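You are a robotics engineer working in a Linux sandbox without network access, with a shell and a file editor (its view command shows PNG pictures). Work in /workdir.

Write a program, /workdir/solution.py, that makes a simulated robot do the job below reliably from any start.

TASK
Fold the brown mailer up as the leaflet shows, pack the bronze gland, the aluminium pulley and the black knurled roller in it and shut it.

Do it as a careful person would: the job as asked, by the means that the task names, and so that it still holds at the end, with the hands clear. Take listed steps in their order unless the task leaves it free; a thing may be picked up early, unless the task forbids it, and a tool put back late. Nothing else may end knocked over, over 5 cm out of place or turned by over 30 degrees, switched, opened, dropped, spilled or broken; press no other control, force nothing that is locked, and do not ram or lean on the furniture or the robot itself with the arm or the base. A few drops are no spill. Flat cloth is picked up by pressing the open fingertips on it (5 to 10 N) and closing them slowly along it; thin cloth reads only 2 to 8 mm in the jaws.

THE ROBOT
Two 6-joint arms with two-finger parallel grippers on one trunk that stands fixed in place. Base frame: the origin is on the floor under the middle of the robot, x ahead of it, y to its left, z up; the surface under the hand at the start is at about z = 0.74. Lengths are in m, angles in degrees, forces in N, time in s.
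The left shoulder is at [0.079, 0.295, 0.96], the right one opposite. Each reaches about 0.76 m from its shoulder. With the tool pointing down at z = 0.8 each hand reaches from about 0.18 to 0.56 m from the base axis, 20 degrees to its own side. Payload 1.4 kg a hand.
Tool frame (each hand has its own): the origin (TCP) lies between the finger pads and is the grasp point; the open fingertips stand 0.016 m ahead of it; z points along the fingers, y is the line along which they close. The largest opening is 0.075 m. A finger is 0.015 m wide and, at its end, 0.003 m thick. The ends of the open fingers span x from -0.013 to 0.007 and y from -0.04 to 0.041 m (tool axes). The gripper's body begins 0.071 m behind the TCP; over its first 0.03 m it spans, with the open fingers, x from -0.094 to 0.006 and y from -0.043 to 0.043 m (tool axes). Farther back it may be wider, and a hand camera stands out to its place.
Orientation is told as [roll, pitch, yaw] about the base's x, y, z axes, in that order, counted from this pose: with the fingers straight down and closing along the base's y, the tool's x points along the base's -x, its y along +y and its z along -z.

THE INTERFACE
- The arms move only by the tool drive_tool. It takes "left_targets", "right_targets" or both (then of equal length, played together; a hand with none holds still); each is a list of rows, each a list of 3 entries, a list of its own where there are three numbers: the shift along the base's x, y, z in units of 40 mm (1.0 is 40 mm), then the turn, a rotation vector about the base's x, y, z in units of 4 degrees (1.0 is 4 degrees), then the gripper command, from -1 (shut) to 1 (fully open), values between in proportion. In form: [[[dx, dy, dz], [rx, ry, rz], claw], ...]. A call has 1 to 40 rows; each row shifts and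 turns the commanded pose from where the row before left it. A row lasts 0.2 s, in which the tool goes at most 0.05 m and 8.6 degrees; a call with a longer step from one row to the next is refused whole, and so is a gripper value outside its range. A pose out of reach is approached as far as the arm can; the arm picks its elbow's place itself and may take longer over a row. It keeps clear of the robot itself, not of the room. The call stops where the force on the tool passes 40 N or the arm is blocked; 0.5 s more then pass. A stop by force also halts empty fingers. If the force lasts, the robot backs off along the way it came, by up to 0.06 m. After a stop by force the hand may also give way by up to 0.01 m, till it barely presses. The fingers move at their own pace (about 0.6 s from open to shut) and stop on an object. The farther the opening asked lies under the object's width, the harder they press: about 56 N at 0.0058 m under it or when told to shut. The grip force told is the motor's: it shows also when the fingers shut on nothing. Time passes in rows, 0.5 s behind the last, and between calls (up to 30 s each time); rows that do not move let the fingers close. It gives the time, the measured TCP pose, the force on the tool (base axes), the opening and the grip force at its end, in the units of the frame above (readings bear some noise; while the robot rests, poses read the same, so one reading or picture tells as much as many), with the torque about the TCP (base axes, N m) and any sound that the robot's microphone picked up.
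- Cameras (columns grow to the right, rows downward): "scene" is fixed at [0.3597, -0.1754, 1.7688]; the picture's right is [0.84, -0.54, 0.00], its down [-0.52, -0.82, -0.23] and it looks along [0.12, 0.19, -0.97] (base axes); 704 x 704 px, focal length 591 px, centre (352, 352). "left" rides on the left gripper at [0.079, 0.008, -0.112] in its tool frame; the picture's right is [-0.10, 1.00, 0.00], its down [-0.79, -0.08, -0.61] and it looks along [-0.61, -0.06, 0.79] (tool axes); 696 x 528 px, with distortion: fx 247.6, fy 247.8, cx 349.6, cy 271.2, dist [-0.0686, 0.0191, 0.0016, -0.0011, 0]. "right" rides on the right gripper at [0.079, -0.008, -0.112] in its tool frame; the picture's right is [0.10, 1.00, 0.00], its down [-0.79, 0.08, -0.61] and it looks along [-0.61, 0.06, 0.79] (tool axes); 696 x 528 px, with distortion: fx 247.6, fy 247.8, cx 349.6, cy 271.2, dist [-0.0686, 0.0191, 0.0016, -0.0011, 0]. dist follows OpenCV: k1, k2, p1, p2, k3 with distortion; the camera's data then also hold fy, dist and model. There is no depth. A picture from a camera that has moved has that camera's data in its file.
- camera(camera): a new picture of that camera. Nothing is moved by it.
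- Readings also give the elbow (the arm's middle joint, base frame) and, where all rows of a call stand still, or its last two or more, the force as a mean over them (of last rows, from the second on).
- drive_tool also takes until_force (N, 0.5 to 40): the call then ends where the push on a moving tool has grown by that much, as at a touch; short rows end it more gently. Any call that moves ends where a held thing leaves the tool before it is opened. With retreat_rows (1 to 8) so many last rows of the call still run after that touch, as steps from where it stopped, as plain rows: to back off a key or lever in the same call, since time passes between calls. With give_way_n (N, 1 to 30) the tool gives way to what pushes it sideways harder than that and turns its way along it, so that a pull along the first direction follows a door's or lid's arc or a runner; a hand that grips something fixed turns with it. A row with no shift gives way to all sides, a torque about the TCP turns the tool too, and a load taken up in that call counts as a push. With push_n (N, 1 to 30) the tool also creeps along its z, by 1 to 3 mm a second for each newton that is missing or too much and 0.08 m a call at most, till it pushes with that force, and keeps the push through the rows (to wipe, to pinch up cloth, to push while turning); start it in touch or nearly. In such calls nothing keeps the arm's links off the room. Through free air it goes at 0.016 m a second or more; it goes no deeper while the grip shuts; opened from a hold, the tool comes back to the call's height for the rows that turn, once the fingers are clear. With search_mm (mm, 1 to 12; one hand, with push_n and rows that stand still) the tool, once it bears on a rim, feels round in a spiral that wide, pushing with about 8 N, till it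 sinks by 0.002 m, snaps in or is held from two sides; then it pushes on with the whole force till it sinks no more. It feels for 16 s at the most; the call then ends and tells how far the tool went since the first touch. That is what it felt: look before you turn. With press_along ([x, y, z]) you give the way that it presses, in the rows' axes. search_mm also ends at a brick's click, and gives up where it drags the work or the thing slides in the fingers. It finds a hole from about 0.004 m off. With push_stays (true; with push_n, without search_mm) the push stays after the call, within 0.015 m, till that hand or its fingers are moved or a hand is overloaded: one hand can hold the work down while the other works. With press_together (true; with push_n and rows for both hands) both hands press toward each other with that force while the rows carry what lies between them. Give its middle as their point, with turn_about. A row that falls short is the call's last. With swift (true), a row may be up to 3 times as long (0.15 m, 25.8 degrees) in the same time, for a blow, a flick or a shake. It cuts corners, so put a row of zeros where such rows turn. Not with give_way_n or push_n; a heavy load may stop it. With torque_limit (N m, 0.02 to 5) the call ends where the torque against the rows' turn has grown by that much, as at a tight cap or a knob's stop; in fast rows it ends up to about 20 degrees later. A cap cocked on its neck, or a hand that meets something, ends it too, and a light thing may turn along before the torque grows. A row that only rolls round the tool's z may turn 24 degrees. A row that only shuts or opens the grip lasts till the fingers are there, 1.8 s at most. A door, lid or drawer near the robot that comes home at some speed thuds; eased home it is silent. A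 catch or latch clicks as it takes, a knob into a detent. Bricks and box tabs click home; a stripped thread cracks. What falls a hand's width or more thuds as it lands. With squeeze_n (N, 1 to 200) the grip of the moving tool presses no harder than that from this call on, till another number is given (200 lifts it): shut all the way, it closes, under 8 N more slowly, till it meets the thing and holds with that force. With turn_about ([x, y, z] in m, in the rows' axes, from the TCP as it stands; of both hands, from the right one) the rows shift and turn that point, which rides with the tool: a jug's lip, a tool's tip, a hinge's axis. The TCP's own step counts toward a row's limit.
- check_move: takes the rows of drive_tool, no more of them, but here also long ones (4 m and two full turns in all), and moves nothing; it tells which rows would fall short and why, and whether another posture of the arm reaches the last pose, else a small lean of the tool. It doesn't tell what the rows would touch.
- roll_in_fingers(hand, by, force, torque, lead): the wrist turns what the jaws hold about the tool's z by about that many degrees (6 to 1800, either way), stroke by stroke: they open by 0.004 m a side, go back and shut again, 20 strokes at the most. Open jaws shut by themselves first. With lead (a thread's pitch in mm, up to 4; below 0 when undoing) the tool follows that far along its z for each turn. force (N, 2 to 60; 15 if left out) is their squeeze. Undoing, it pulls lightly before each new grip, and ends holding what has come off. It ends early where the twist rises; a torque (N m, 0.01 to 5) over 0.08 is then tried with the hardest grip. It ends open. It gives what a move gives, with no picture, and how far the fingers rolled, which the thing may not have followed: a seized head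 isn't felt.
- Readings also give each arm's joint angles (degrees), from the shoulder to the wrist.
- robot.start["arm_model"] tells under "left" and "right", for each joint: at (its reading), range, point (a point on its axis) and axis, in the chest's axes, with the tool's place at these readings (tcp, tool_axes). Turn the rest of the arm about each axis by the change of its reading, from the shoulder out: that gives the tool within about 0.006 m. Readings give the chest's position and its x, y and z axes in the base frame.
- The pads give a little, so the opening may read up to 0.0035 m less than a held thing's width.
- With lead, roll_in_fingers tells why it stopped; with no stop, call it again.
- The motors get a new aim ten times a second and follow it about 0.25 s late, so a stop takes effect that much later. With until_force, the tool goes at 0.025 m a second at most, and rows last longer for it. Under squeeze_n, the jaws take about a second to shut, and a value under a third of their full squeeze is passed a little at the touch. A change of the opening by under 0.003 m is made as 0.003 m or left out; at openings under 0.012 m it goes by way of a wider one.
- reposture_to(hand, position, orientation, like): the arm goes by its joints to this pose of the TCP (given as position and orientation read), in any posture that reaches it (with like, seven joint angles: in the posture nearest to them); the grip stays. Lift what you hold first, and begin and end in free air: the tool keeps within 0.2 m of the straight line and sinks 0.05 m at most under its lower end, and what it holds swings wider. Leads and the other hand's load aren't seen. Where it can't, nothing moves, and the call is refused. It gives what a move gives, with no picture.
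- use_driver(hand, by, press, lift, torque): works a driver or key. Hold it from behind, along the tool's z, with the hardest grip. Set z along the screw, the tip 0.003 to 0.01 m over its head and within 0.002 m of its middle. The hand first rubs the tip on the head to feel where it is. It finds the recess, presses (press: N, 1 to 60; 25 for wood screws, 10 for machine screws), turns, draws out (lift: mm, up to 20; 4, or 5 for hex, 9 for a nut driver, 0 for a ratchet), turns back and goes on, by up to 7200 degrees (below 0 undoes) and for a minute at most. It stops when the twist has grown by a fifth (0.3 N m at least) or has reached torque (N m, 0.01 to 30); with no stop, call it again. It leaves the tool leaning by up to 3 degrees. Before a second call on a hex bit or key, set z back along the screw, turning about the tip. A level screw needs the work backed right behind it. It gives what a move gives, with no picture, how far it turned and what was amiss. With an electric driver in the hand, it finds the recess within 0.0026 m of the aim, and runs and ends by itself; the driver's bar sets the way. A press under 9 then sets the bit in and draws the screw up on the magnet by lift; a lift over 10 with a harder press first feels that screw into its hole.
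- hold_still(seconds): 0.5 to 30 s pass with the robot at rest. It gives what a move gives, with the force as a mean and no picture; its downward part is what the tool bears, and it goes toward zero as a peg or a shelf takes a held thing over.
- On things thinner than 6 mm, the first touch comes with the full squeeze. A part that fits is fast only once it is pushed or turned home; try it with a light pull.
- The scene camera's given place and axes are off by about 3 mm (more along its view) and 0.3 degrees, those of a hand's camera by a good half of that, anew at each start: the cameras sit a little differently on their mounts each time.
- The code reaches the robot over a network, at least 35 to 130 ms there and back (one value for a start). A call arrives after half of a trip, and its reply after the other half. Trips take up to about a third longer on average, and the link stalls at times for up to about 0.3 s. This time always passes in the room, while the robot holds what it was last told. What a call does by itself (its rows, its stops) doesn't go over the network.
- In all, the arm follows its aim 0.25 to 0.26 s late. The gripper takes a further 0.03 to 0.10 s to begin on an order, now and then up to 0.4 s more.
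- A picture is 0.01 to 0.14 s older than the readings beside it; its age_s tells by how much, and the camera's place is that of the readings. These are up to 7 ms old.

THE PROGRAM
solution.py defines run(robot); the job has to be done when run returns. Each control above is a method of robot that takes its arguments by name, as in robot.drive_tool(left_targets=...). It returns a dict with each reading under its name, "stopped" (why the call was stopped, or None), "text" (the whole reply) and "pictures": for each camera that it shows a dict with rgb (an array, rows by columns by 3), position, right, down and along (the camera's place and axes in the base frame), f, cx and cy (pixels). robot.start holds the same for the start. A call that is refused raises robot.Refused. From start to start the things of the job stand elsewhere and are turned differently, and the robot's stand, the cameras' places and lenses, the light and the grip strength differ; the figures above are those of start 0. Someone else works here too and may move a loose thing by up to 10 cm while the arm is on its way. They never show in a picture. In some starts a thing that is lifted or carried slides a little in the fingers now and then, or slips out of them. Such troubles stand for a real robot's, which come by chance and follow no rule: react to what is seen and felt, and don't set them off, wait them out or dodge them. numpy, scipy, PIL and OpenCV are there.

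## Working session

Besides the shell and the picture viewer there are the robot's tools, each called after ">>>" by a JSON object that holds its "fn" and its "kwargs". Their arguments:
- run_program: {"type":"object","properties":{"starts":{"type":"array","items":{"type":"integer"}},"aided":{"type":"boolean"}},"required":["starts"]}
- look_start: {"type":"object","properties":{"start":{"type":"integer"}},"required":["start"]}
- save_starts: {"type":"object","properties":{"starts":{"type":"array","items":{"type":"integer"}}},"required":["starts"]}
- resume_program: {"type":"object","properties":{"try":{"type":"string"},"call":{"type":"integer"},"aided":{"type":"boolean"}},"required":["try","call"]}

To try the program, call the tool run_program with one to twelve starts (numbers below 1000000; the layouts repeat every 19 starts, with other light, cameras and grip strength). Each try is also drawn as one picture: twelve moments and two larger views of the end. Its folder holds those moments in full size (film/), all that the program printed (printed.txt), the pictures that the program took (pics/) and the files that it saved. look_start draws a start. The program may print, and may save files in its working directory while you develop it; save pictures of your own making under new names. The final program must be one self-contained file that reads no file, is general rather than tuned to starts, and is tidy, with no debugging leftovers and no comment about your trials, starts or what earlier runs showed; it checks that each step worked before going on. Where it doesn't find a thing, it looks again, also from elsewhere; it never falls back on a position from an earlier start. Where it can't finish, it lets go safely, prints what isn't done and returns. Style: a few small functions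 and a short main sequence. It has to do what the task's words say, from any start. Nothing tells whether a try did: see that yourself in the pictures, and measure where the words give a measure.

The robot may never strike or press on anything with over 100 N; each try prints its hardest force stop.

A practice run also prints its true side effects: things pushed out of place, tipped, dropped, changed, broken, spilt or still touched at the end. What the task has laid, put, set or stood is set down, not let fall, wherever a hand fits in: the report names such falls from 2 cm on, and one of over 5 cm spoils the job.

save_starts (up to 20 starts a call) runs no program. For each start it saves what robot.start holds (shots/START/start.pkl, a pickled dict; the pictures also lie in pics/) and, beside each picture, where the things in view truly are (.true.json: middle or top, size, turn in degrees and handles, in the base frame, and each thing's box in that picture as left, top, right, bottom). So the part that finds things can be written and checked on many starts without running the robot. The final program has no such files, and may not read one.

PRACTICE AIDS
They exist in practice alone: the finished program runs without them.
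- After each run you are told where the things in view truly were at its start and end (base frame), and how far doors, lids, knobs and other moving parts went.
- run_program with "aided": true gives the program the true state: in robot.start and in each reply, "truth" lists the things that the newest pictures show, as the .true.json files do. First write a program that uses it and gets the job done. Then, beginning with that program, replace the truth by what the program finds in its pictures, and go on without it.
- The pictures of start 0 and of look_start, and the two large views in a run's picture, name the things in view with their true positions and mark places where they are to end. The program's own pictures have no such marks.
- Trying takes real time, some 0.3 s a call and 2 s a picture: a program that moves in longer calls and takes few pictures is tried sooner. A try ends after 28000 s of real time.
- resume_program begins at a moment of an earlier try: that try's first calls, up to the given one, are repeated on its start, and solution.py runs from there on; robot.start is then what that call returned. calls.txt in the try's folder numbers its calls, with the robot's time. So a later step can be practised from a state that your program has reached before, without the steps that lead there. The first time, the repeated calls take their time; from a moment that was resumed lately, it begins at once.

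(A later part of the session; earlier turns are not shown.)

```bash
cd /workdir; ls; wc -l *.py
```

```text
__pycache__
cal.py
dev0.py
dev1.py
dry.py
e.py
fit0.py
geo.py
hand.py
mk.sh
mont.py
off.py
pics
rect.py
res.py
runs
shots
solution.py
start0
state.py
v
    2 cal.py
   58 dev0.py
  302 dev1.py
   50 dry.py
    6 e.py
   59 fit0.py
  110 geo.py
   96 hand.py
   16 mont.py
   21 off.py
   27 rect.py
    7 res.py
  479 solution.py
    1 state.py
 1234 total
```

```bash
cd /workdir; cat dev1.py
```

```text
np.set_printoptions(precision=1,suppress=True,linewidth=200); STATE=None
JOINTS=[0,1,3,4,5,6]; KP=np.array([80,80,80,10,10,10.])
def down(yaw=0,lean=0,toward=0):
    "tool down; yaw: direction (box deg) in which the body side (-x) points; fingers then lean by `lean` to point toward direction `toward`"
    return turn('z',toward)@turn('y',-lean)@turn('z',-toward)@turn('z',yaw)@TOOL_DOWN
def rotvec(R): return Rotation.from_matrix(R).as_rotvec(degrees=True)
class Arm:
    def __init__(s,h,r,cal):
        s.h=h; s.model=r['arm_model'][h] if 'arm_model' in r else ARM[h]; s.cal=np.array(cal); s.bias=np.zeros(3); s.update(r); s.cmd=s.read.copy(); s.grip=np.clip(r[h+'_opening']/0.0375-1,-1,1); s.grip=-1 if s.grip<-0.8 else s.grip
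    def update(s,r):
        s.read=reading(r,s.h)@pose((0,0,TIP)); s.q=np.array(r[s.h+'_joint angles']); s.force=np.array(r[s.h+'_ft_force']); s.opening=1000*r[s.h+'_opening']
    def jac(s,q):
        P,A,T=joint_axes(s.model,q); T=T@pose((0,0,TIP))
        return np.r_[np.cross(np.radians(A),T[:3,3]-P).T,A.T][:,JOINTS],T
    def ik(s,T,q):
        q=q.copy()
        for i in range(12):
            J,F=s.jac(q); e=np.r_[T[:3,3]-F[:3,3],rotvec(T[:3,:3]@F[:3,:3].T)]
            if np.abs(e).max()<0.2: break
            dq=np.linalg.solve(J.T@J+1e-3*np.eye(6),J.T@e); q[JOINTS]+=dq*min(1,25/np.abs(dq).max())
        return q
    def err(s,q): return s.jac(q)[0]@s.cal[:6]+np.r_[s.cal[6:9],0,0,0]
    def true(s):
        e=s.err(s.q); return pose(s.read[:3,3]+e[:3],turn(e[3:],1)@s.read[:3,:3])
    def command(s,T,q,F=None,at=(0,0,0),Mo=(0,0,0)):
        q=s.ik(T,q); e=s.err(q); C=pose(T[:3,3]-e[:3]+s.bias,turn(e[3:],-1)@T[:3,:3])
        if F is not None and np.any(F):
            J,A=s.jac(q); dq=np.zeros(7); dq[JOINTS]=np.degrees((np.degrees(J[:3].T@F)/1000+J[3:].T@(np.cross(T[:3,:3]@np.array(at,float),F)/1000+Mo))/KP); B=s.jac(q+dq)[1]
            if np.linalg.norm((B-A)[:3,3])>135: print('OFFSET',s.h,(B-A)[:3,3],F,file=__import__('sys').stderr)
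            C=pose(C[:3,3]+B[:3,3]-A[:3,3],B[:3,:3]@A[:3,:3].T@C[:3,:3])
        return C,q
SHORT={'front wall':'F','back wall':'B','lid':'Lid','tuck flap':'Fl'}
class Dev:
    def __init__(s,robot,start,M=None):
        s.robot=robot; s.fake=type(robot).__name__=='Fake'; s.r=robot.start; s.T={}; s.take(s.r)
        s.arm={h:Arm(h,s.r,CAL[start,h]) for h in('left','right')}
        s.log=[]
        if STATE and not s.fake:
            for h,(c,g,b) in STATE['arm'].items(): s.arm[h].cmd=np.array(c); s.arm[h].grip=g; s.arm[h].bias=np.array(b)
            s.T={**STATE['T'],**s.T}
        s.note()
        if 'brown mailer' not in s.T: s.look(quiet=True)
        s.frame()
    def note(s,**k):
        if s.fake: return
        s.log.append(dict(time=s.r['time'],T=dict(s.T),arm={h:(a.cmd.tolist(),float(a.grip),a.bias.tolist()) for h,a in s.arm.items()},q={h:a.q for h,a in s.arm.items()},read={h:a.read for h,a in s.arm.items()},**k))
        __import__('pickle').dump(s.log,open('log.pkl','wb'))
    def take(s,r):
        t=r.get('truth') or []
        if isinstance(t,dict): t=t['things']
        for x in t: s.T[x['name']]=x
        return t
    def frame(s):
        m=s.T['brown mailer']; s.M=pose([*(1000*np.array(m['centre'][:2])),740],turn('z',m['yaw']))
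    def look(s,*cams,quiet=False):
        seen={}
        for c in cams or ['scene']:
            s.pic=s.robot.camera(camera=c)
            for x in s.take(s.pic): seen[x['name']]=x
        m=s.T['brown mailer']; A={}
        for n,x in sorted(seen.items()):
            if 'now' in x and abs(x['now'])>0.9: w=n[13:]; A[SHORT.get(w,''.join(k[0] for k in w.split()))]=round(x['now'])
        if not quiet: print('  LOOK',place(np.linalg.inv(s.M),1000*np.array(m['centre']))[:2].round(),m['yaw'],'tilt',m['tilt'],' '.join(f'{k}={v}' for k,v in A.items()))
        s.A=__import__('collections').defaultdict(lambda:60*s.fake,{SHORT.get(n[13:],''.join(k[0] for k in n[13:].split())):x['now'] for n,x in s.T.items() if 'now' in x and not s.fake})
    def seen(s,h):
        "tip by the hand camera, flat blank only"
        p=s.robot.camera(camera=h); s.take(p); a=s.arm[h]; tool=reading(s.r,h)
        x,n,m,e=fit_camera(View(p['pictures'][h]),s.M,tool,a.opening); R=tool[:3,:3]
        x=x-np.r_[R@a.cal[9:12]+np.cross(np.radians(R@a.cal[12:]),R@[-79,0,128]),R@a.cal[12:]]; x-=a.err(a.q)
        print('  SEEN extra',x[:3]@s.M[:3,:3],x[3:]@s.M[:3,:3],n,m)
    def tip(s,h,off=(0,0,0)): return place(np.linalg.inv(s.M)@s.arm[h].true(),off)
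    def go(s,left=None,right=None,step=40,off=(0,0,0),tag='',soft=False,**kw):
        P={h:v for h,v in(('left',left),('right',right)) if v}
        rows={h:[] for h in P}; Q={h:s.arm[h].q for h in P}
        for i in range(max(map(len,P.values()))):
            D={};n=1
            for h,v in P.items():
                a=s.arm[h]; w=v[min(i,len(v)-1)]; F=None; at=off if h==list(P)[0] else (0,0,0); Mo=np.zeros(3)
                for x in w[2:]:
                    if isinstance(x,dict): at=x.get('at',at); Mo=s.M[:3,:3]@np.array(x.get('M',Mo),float)
                    elif np.ndim(x): F=s.M[:3,:3]@np.array(x,float)
                    else: a.grip=x
                C,Q[h]=a.command(s.M@pose(w[0],w[1])@pose(-np.array(at,float)),Q[h],F,at,Mo)
                dp=place(C,(0,0,-TIP))-place(a.cmd,(0,0,-TIP)); dr=rotvec(C[:3,:3]@a.cmd[:3,:3].T)
                n=max(n,int(np.ceil(np.linalg.norm(dp)/step-1e-6)),int(np.ceil(np.linalg.norm(dr)/8))); D[h]=dp,dr; a.cmd=C
            for h,(dp,dr) in D.items(): rows[h]+=[[list(dp/n/40),list(dr/n/4),float(s.arm[h].grip)]]*n
        N=len(rows[h])
        for i in range(0,N,40):
            s.r=s.robot.drive_tool(**{h+'_targets':v[i:i+40] for h,v in rows.items()},**kw)
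            for a in s.arm.values(): a.update(s.r)
            if s.r['stopped']:
                print('  STOP',s.r['stopped'][:185],'of',N)
                if 'until_force' not in kw and not soft: s.look('left','right','scene'); raise SystemExit
                for a in s.arm.values(): a.cmd=a.read.copy()
                break
        for h in P:
            a=s.arm[h]; w=P[h][-1]; gap=np.linalg.norm((a.cmd-a.read)[:3,3])
            if not any(np.ndim(x) for x in w[2:]) and tag=='-' and 'short by' not in s.r['text']:
                if np.linalg.norm((a.cmd-a.read)[:3,3]-a.bias)>9: print('  GAP',h,(a.cmd-a.read)[:3,3],a.bias)
                a.bias+=0.4*np.clip((a.cmd-a.read)[:3,3]-a.bias,-8,8)
            if 'short by' in s.r['text'] and gap>10 and not any(np.ndim(x) for x in w[2:]): a.cmd=a.read.copy(); a.cmd[:3,3]+=a.bias; print('  RESYNC',h)
        s.note(rows=rows,free={h:not any(np.ndim(x) for x in P[h][-1][2:]) and tag=='-' for h in P})
        ex=[l for l in s.r['text'].split('\n') if not l.startswith(('left_','right_','chest','time','left joints','right joints','truth','stops so far'))]
        ex=[e for e in ex if not e.startswith('stopped in')]
        if tag!='-' or ex: print(tag,*[f"{h[0]} {s.tip(h,off)} F{s.arm[h].force@s.M[:3,:3]} o{s.arm[h].opening:.0f}" for h in P],*[e.split('as far as the arm can')[-1][:130] for e in ex])
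        return s.r
def hand(side,out=0,fwd=0,yaw=0,swing=0):
    return turn('z',-side*swing)@turn('x',fwd)@turn('y',side*out)@turn('z',90+side*yaw)@TOOL_DOWN
def polar(h,u,a,r,t=0):
    u=np.array(u,float); z=np.array([0,0,1.]); c,s=np.cos(np.radians(a)),np.sin(np.radians(a))
    return np.array(h,float)+r*(u*c+z*s)+t*(z*c-u*s)
H={-1:'left',1:'right'}
def hold(d,side,xy,R,n=22,above=110):
    h=H[side]; p=np.array([*xy,5.])
    d.go(**{h:[(p-above*R[:,2],R,-1),(p,R)]},step=25,tag='-')
    d.go(**{h:[(p-[0,0,2],R,(0,0,-n))]},step=12,tag='hold')
def away(d,side,dist=100):
    a=d.arm[H[side]]; T=np.linalg.inv(d.M)@a.true(); d.go(**{H[side]:[(T[:3,3],T[:3,:3]),(T[:3,3]-dist*T[:3,2],T[:3,:3])]},step=15,tag='-')
V=lambda *a:np.array(a,float)
def radial(side,xy):
    v=V(*xy[:2])-[60,-300*side]; return turn('z',np.degrees(np.arctan2(v[1],v[0])))@turn('y',-np.interp(np.hypot(*v),[380,500,600,700],[0,22,37,52]))@TOOL_DOWN
def park(d):
    M=d.M; d.M=pose((0,0,740)); P=lambda n:1000*np.array(d.T[n]['centre'][:2])
    d.go(**{H[s]:[(V(330,-s*300,170),radial(s,(330,-s*300)),1)] for s in(-1,1)},tag='-'); d.look(quiet=True)
    for n,s,to in(('bronze gland',-1,(350,440)),('aluminium pulley',-1,(450,440)),('black knurled roller',1,(380,-440))):
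        h=H[s]; q=V(*to,3); Q=radial(s,q); old=V(0,0)
        while np.abs(P(n)-old).max()>4:
            old=P(n); p=V(*old,3); R=radial(s,p); p=p+6*R[:,2]*[1,1,0]; d.go(**{h:[(p+[0,0,60],R,1),(p+[0,0,35],R)]},step=30,tag='-'); d.look(h,'scene',quiet=True)
        d.go(**{h:[(p,R)]},step=20,tag='-'); d.go(**{h:[(p,R,-1)]},squeeze_n=30,tag='-')
        d.go(**{h:[(p+[0,0,30],R),(q+[0,0,30],Q),(q+[0,0,10],Q),(q,Q)]},step=30,tag='-'); d.go(**{h:[(q,Q,1)]},squeeze_n=200,tag='-'); d.go(**{h:[(q+[0,0,90],Q)]},tag='-')
    d.M=M

def settle(d,h,p,R,at=(0,0,0),*extra):
    "go to p in free air, correcting by the readings"
    p=V(*p); e=0*p
    for k in range(3):
        d.go(**{h:[(p+e,R,*extra)]},off=at,step=15,tag='-'); m=p-d.tip(h,at); e=e+0.8*m
        if np.abs(m[:2]).max()<1: break
    return e*[1,1,0]
def back_pinch(d,side,then):
    h=H[side]; p=V(109*side,48.9,3); R=lambda a:hand(side,0,a,90); at=(0,36.5*side,0); F=(0,-5,-25); go=lambda *w,**k:d.go(**{h:list(w)},**k)
    go((p+[0,0,50],R(-2),0.867),(p+[0,0,15],R(-2)),off=at,tag='-'); p=p+settle(d,h,p+[0,0,6],R(-2),at); print(d.tip(h,at),d.arm[h].opening)
    if not d.fake: d.seen(h)
    go((p,R(-2)),(p,R(-2),(0,0,F[2])),off=at,step=10,tag='-')
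    go((p,R(-2),-1,F),off=at,squeeze_n=18,tag='-'); o=d.arm[h].opening
    go(*[(p,R(a),F,dict(M=(0.25,0,0))) for a in(8,15,20)],off=(0,side*(o/2+2),0),step=10,tag=f'rolled {o}'); d.look(h)
    assert d.A['B']>10
    then()
    go((p,R(20),1,(0,0,-10)),off=at,squeeze_n=200,tag='-')
    go((p,R(20)),(p+[5*side,-25,45],R(20)),off=at,step=20,tag='-'); d.look(h)
I=np.interp
def L(d,tag=''):
    d.look('left','right','scene')
    if tag: print('==',tag,d.r['time'])
def back2(d,a0=40):
    hold(d,1,(185,0),hand(1,35,0,0),above=110,n=20)
    R=lambda a:hand(-1,I(a,[45,95,130,170],[68,62,30,20]),0,I(a,[95,135],[0,80]),I(a,[45,90,120,170],[8,-8,-25,-10]))
    C=lambda a,X=-55:(polar((X,54,1.5),(0,1,0),a,I(a,[95,130],[190,86]),I(a,[95,130],[-8,-4])),R(a))
    S=lambda a:(C(a,-110)[0],hand(-1,62,0,0,20))
    d.go(left=[S(a0-10),C(a0-10)]+[C(a) for a in(45,60,80,90,100,110,120,130,140,150)],step=20); d.robot.hold_still(seconds=20); L(d)
    d.go(left=[C(a) for a in range(140,69,-10)]+[S(70)],step=30,tag='-'); away(d,1,70); L(d); d.frame()
def ear_point(s,e,a,w,r=38,z=31,t=-4):
    n=f"{H[s]} {e} ear"; return place(panel_poses({e:w,n:a})[n],(s*(95+r),(54+z)*(1 if e=='back' else -1),t))
def ear(d,s,e,top=150):
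    w=d.A[e[0].upper()] if not d.fake else 82; h=H[s]
    R=(lambda a:hand(s,60,0,0,I(a,[0,90,150],[0,5,35]))) if e=='back' else (lambda a:hand(s,40,0,90,I(a,[0,90,150],[15,0,0])))
    C=lambda a:(ear_point(s,e,a,w),R(a)); p=C(-25)[0]; go=lambda *w,**k:d.go(**{h:list(w)},**k)
    if e=='back': go((V(s*200,0,70),R(0),-1),(V(s*185,p[1],p[2]+15),R(0)),C(-25),tag='-')
    else: go((p+[0,0,70],R(0),-1),C(-25),tag='-')
    for A in((0,20,40,60,80),(100,120,135,top)): go(*[C(a) for a in A],step=12); L(d)
    p=C(60)[0]; go(*[C(a) for a in(125,100,80,60)],(p+[s*50,-10*(e=='back'),45],R(60)),step=25,tag='-'); L(d)

BASE=pose((0,0,740)); CANON=turn('z',-90)
def planar(x,y,yaw): return pose((x,y,740),turn('z',yaw))
def where(d): return V(*d.M[:2,3],np.degrees(np.arctan2(d.M[1,0],d.M[0,0])))
def wrap(a): return (a+180)%360-180
def presser(s,p): return CANON@hand(s,20,I(np.hypot(p[0]-60,p[1]+300*s),[400,520],[0,18]),90)
SPOTS=[(s*x,y,0) for s in(-1,1) for x,y in((205,0),(131,0),(118,87),(118,-87),(112,175),(50,255),(60,170),(60,-90))]
def slide(d,goal,edge,press=9):
    now=where(d); e=V(*goal)-now; e[2]=wrap(e[2]); poses=[planar(*(now+e*t)) for t in np.linspace(0,1,2+int(abs(e[2])/12))]
    P=np.array([place(M,SPOTS) for M in poses])
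    ok={s:((P[...,0]>max(265,edge+20))&(np.hypot(P[...,0]-60,P[...,1]+300*s)<500)&(np.hypot(P[...,0]-60,P[...,1]+300*s)>240)).all(0) for s in(-1,1)}
    gap,i,j=max(((P[:,i,1]-P[:,j,1]).min(),i,j) for i in np.flatnonzero(ok[-1]) for j in np.flatnonzero(ok[1])); print('stroke',now,e,SPOTS[i],SPOTS[j],gap)
    T={-1:P[:,i]-[0,0,740],1:P[:,j]-[0,0,740]}; M=d.M; d.M=BASE; up=lambda z:V(0,0,z); R={s:presser(s,max(T[s],key=lambda p:np.hypot(p[0]-60,p[1]+300*s))) for s in T}
    both=lambda f,**k:d.go(**{H[s]:f(s,T[s],R[s]) for s in T},**k)
    both(lambda s,t,R:[(t[0]+up(60),R,-1),(t[0]+up(8),R)],step=40,tag='-')
    drag=lambda a,b:(b-a)/max(np.linalg.norm(b-a),1)*(0.35*press+1.5)
    both(lambda s,t,R:[(t[0]+up(2),R,up(-press)),(t[0]+up(2),R,up(-press))],step=10,tag='-')
    both(lambda s,t,R:[(b+up(2),R,up(-press)+drag(a,b)) for a,b in zip(t,t[1:])],step=15,tag='slide')
    both(lambda s,t,R:[(t[-1]+up(2),R,up(-press)),(t[-1]+up(4),R),(t[-1]+up(70),R)],step=25,tag='-')
    d.M=M
    if d.fake: d.T['brown mailer'].update(centre=[goal[0]/1000,goal[1]/1000,.741],yaw=goal[2])
    d.look('left','right','scene',quiet=True); d.frame()
def shift(d,goal,edge,tol=(12,4),**k):
    for n in range(8):
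        now=where(d); e=V(*goal)-now; e[2]=wrap(e[2])
        if np.hypot(*e[:2])<tol[0] and abs(e[2])<tol[1]: print('at',now); return
        f=1 if d.fake else 1.15; slide(d,now+e*min(f,42/max(abs(e[2]),1)),edge,**k)
def front(d):
    h='right'; p=V(22,-47,3); Q=lambda a:hand(1,0,-a,90); at=(0,-38.5,0); F=(0,3,-24); go=lambda *w,**k:d.go(**{h:list(w)},**k)
    R=lambda a:hand(-1,I(a,[20,60,140],[58,55,25]),0,0,I(a,[20,90,140],[95,100,115]))
    C=lambda a,f=0,r=0:(polar((-55,-54,1.5),(0,-1,0),a,r or I(a,[20,45,130],[51,52,54]),I(a,[20,50],[-9,-3])),R(a),polar((0,0,0),(0,-1,0),a,0,f))
    d.go(left=[(V(-55,-190,70),R(0),-1),(V(-55,-185,25),R(0))],right=[(p+[0,0,60]-Q(-2)@V(*at),Q(-2),1),(p+[0,0,15]-Q(-2)@V(*at),Q(-2))],tag='-')
    p=p+settle(d,h,p+[0,0,6],Q(-2),at); print(d.tip(h,at),d.arm[h].opening)
    go((p,Q(-2)),(p,Q(-2),(0,0,F[2])),off=at,step=10,tag='-')
    go((p,Q(-2),-1,F),off=at,squeeze_n=14,tag='-'); o=d.arm[h].opening
    for A in((6,12),(17,22)): go(*[(p,Q(a),-1,F,dict(M=(-0.25,0,0))) for a in A],off=(0,-(o/2+2),0),step=10,squeeze_n=14,tag=f'rolled {o}'); print(d.r['right_grip_force'])
    d.look(h)
    assert d.A['F']>12
    d.go(left=[(V(-55,-135,10),R(0)),C(17),C(23)],step=15,tag='under'); d.look('left')
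    go((p,Q(22),1,(0,0,-15)),off=at,squeeze_n=200,tag='-')
    go((p,Q(22)),(p+[0,25,35],Q(25)),off=at,step=20,tag='-')
    hold(d,1,(-15,15),hand(1,0,-25,90),above=35,n=20); L(d); assert d.A['F']>8; d.frame()
    sweep(d,'left',C,(35,50,65,80,95,110,125,140,147),6,9); L(d); assert d.fake or d.A['F']>120
    d.robot.hold_still(seconds=20); L(d)
    d.go(left=[C(a) for a in(135,120,100,80,62)]+[C(62,0,90),(V(-100,-230,130),hand(-1,30,0,0,80))],step=30,tag='-'); away(d,1,110); L(d,'front'); d.frame()
def carry(d,goal,s=1,X=25):
    "grip the front wall and move the box"
    h=H[s]; a=d.A['F'] if not d.fake else 80; R=hand(s,8,3,90); p=polar((s*X,-54,1.5),(0,-1,0),max(a,85),42); go=lambda *w,**k:d.go(**{h:list(w)},**k)
    go((p-70*R[:,2],R,0),(p,R),step=25,tag='-'); go((p,R,-1),squeeze_n=15,tag='grip')
    now=where(d); e=V(*goal)-now; e[2]=wrap(e[2]); W=[np.linalg.inv(d.M)@planar(*(now+e*t)) for t in np.linspace(0,1,2+int(abs(e[2])/12))[1:]]
    go(*[(place(T,p),T[:3,:3]@R) for T in W],step=25,tag='carried'); p,R=place(W[-1],p),W[-1][:3,:3]@R
    go((p,R,0),squeeze_n=200,tag='-'); go((p-70*R[:,2],R),step=25,tag='-')
    if d.fake: d.T['brown mailer'].update(centre=[goal[0]/1000,goal[1]/1000,.741],yaw=goal[2])
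    L(d,'carried'); d.frame(); print('at',where(d))
def back1(d):
    R=lambda a:hand(-1,60,0,0,I(a,[0,60,100],[22,5,-5])); C=lambda a,X=-62:(polar((X,54,1.5),(0,1,0),a,186,-8),R(a))
    d.go(left=[(V(-200,100,110),R(0),-1),(V(-130,235,60),R(0))],tag='-')
    def under(): d.go(left=[C(6,-120),C(6),C(13)],step=20,tag='under'); d.look('left')
    back_pinch(d,1,under)
    hold(d,1,(55,-10),hand(1,30,8,90),above=60,n=15); d.look('left','right'); d.frame(); assert d.A['B']>6
    d.go(left=[C(a) for a in(20,30,45,60,75,90)],step=20); L(d)
    d.go(left=[C(a) for a in(75,60,45,33)]+[C(33,-130)],step=25,tag='-'); away(d,1,110); L(d,'back1'); d.frame(); assert d.A['B']>25

def sweep(d,h,C,angles,f,most):
    "follow the arc C(a)=(tip,R) in steps, learning the load from the lag"
    side=np.zeros(3)
    for a in angles:
        p,R=C(a)[:2]; n=C(a+1)[0]-C(a-1)[0]; n/=np.linalg.norm(n); side-=n*(side@n)
        d.go(**{h:[(p+side,R,f*n)]},step=12,tag='-'); e=(p-d.tip(h))*(not d.fake)
        f=np.clip(f+0.2*(e@n),0.01,most); side+=np.clip(0.6*(e-n*(e@n)),-4,4); print(f'  sw{a} {e@n:.0f} {e-n*(e@n)} f{f:.1f}',end='')
    print()
def wall_pose(s,a,X=40,out=45,r=42): return polar((s*X,-54,1.5),(0,-1,0),a,r),hand(s,out,90-a,90)
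def grip_front(d,s,a=82):
    h=H[s]; p,R=wall_pose(s,d.A['F'] if not d.fake else 83); go=lambda *w,**k:d.go(**{h:list(w)},**k)
    go((p+[0,0,80],R,-0.1),(p+[0,0,40],R),step=30,tag='-'); e=settle(d,h,p,R); go((p+e,R,-1),squeeze_n=20,tag='grip'); go((*wall_pose(s,a),(0,0,-4)),step=10,tag='-')
def free_front(d,s):
    h=H[s]; T=np.linalg.inv(d.M)@d.arm[h].true(); p,R=T[:3,3],T[:3,:3]
    d.go(**{h:[(p,R)]},tag='-'); d.go(**{h:[(p,R,-0.3)]},squeeze_n=200,tag='-'); d.go(**{h:[(p+[0,0,45],R),(p+[s*90,0,90],R)]},step=25,tag='-')
def nudge(d,s,to=105):
    h=H[s]; R=lambda a:hand(s,62,0,0,I(a,[45,100],[15,-5])); C=lambda a,X=60:(polar((s*X,54,1.5),(0,1,0),a,150,-6),R(a))
    d.go(**{h:[(V(s*200,100,140),R(50),-1),C(48,180),C(48)]+[C(a) for a in range(60,to+1,15)]},step=25,tag='nudged'); L(d)
    d.go(**{h:[C(a) for a in(90,75,62)]+[C(62,180)]},step=15,tag='-'); L(d)
def chain_up(d,s):
    h,g=H[s],H[-s]; p,Q=wall_pose(-s,86); T=pose((0,0,10))@about((0,54,0),turn('x',-12)@turn('y',-3*s))
    R=lambda a:hand(s,I(a,[20,50,90],[58,52,25]),I(a,[20,60],[0,20]),0)
    C=lambda a:(polar((s*98.3,-10,1.5),(s,0,0),a,118,I(a,[20,50],[-9,-3])),R(a))
    d.go(**{g:[(place(T,p),T[:3,:3]@Q)],h:[(V(s*250,-10,120),R(0),-1)]},step=25,tag='lifted')
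    d.go(**{h:[(V(s*262,-10,50),R(0)),(V(s*255,-10,12),R(0)),(V(s*220,-10,12),R(0))]},step=15,tag='under'); L(d)
    d.go(**{g:[(p,Q),(p,Q,(0,0,-4))],h:[C(17),C(22)]},step=8,tag='set'); L(d); d.frame()
    d.go(**{h:[C(a) for a in(35,50,65,80,90)]},step=15,tag='up'); L(d,'up')
def lid_pose(s,a,back=0):
    R=hand(s,72,a-90,90); return polar((s*75,54,1.5),(0,1,0),a,118)-back*R[:,2],R
def grip_lid(d,s,to=90):
    h=H[s]; b=d.A['B'] if not d.fake else 72; go=lambda *w,**k:d.go(**{h:list(w)},**k)
    go((*lid_pose(s,b,110),0.5),step=30,tag='-'); go(lid_pose(s,b,40),step=25,tag='-'); p,R=lid_pose(s,b); e=settle(d,h,p,R); go((p+e,R,-1),squeeze_n=25,tag='grip lid')
    go(*[(*lid_pose(s,a),(0,0,-5)) for a in np.linspace(b,to,4)],step=10,tag='upright'); L(d)
def free_lid(d,s,b=88):
    h=H[s]; go=lambda *w,**k:d.go(**{h:list(w)},**k)
    go(lid_pose(s,b),tag='-'); go((*lid_pose(s,b),0.7),squeeze_n=200,tag='-'); go(lid_pose(s,b-4,110),step=25,tag='-')
def roll(d,s):
    h,g=H[s],H[-s]; go=lambda *w,**k:d.go(**{h:list(w)},**k)
    def W(X,z,lean,F=(0,0),o=48): return V(s*X,I(z,[30,100],[28,10]),z),hand(s,lean,I(z,[30,100],[46,35]),0),o/37.5-1,V(s*F[0],0,F[1]-1e-3),dict(at=(0,s*o/2,0))
    go(*[W(101,116,25,o=o) for o in(10,20,30,40,48)],step=10,tag='-')
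    go(W(85,112,25,(-2.5,0)),W(70,99,25,(-2,-2)),W(66,78,25,(-1,-4)),W(65,68,25,(0,-4.5)),step=8,tag='90'); L(d)
    go(W(56,65,25,(-2,-4)),W(54,47,15,(-2,-3)),step=8,tag='120'); L(d)
    go(W(53,32,8,(-2,-2)),step=8,tag='135'); L(d)
    p,R=V(s*95,28,20),hand(s,0,46,0)
    def P(o,f,z=14): return V(s*(100-o/2),28,z)+R@V(6,0,-87),R,o/37.5-1,V(-s,0,-f-1e-3),dict(at=(6,0,-87))
    for o,f,z in((38,0,26),(26,0,22),(16,0,20),(9,0,20),(9,10,14),(6,20,14)):
        go(P(o,f,z),P(o,f,z),step=8,tag=f'{o} {f}',soft=True); L(d)
        if d.r['stopped']: d.go(**{g:[(V(-s*96,2,3),hand(-s,0,28,0),(0,0,-16))]},tag='-',step=15)
        if 'click' in d.r['text']: break
    go((p,R),tag='-'); go((p,R,0.3),squeeze_n=200,tag='-',soft=True); L(d)
    go((p+[0,-20,70],R),(p+[s*80,-20,90],hand(s,25,30,0)),step=20,tag='-'); L(d,'rolled')
def clamp(d,s):
    "hand s clamps both ears on its side while the other hand sets the walls upright"
    h,g=H[s],H[-s]; R=hand(s,0,28,0); p=V(s*96,2,3); go=lambda *w,**k:d.go(**{h:list(w)},**k); F=(0,0,-16)
    go((p+[0,-25,110],R,0.3),(p+[0,-8,50],R),step=30,tag='-'); p=p+settle(d,h,p+[0,0,7],R); go((p,R),(p,R,F),step=12,tag='press'); L(d); d.frame()
    C=lambda a,X=20:(polar((-s*X,54,1.5),(0,1,0),a,150,-6),hand(-s,62,0,0,I(a,[45,100],[15,0]))); b=d.A['B'] if not d.fake else 68
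    d.go(**{g:[(V(-s*220,70,190),C(55)[1],-1),C(b-12,170),C(b-12)]},step=30,tag='-'); d.go(**{g:[C(a) for a in(70,80,88,94)]},step=12,tag='back'); L(d)
    go((p,R,-0.65,F),tag='-'); go((p,R,-1,F),(p,R,-1,F),squeeze_n=6,tag='clamp'); print(d.r[h+'_grip_force']); L(d)
    d.go(**{g:[C(86),C(84,190),(V(-s*150,-60,170),hand(-s,45,10,60))]},step=25,tag='-'); print(d.r[h+'_grip_force']); L(d)
    Q=hand(-s,50,10,90); P=lambda a:polar((s*12,-54,1.5),(0,-1,0),a,50,-4)
    d.go(**{g:[(P(65)+[-s*30,0,60],Q),(P(65),Q)]},step=25,tag='-')
    for f in(3,6,9):
        d.go(**{g:[(P(88),Q,(0,f,0))],h:[(p,R,(0,-f,-16),dict(M=(f*.045,0,s*f*.085)))]},step=8,tag='front'); L(d)
        if d.A['F']>87: break
    d.go(**{g:[(P(70),Q),(P(70)+[-s*40,0,80],Q)],h:[(p,R,F)]},step=20,tag='-'); L(d,'clamped'); d.frame()
def unclamp(d,s):
    h=H[s]; R=hand(s,0,28,0); p=V(s*96,2,6); d.go(**{h:[(p,R)]},tag='-'); d.go(**{h:[(p,R,0.3)]},squeeze_n=200,tag='-'); d.go(**{h:[(p+[0,-30,110],R)]},step=20,tag='-')
def chain_arc(s,a,r=118): return polar((s*98.3,-5,1.5),(s,0,0),a,r,-3),hand(s,I(a,[30,50,90],[52,45,25]),I(a,[20,60],[10,28]),0)
```

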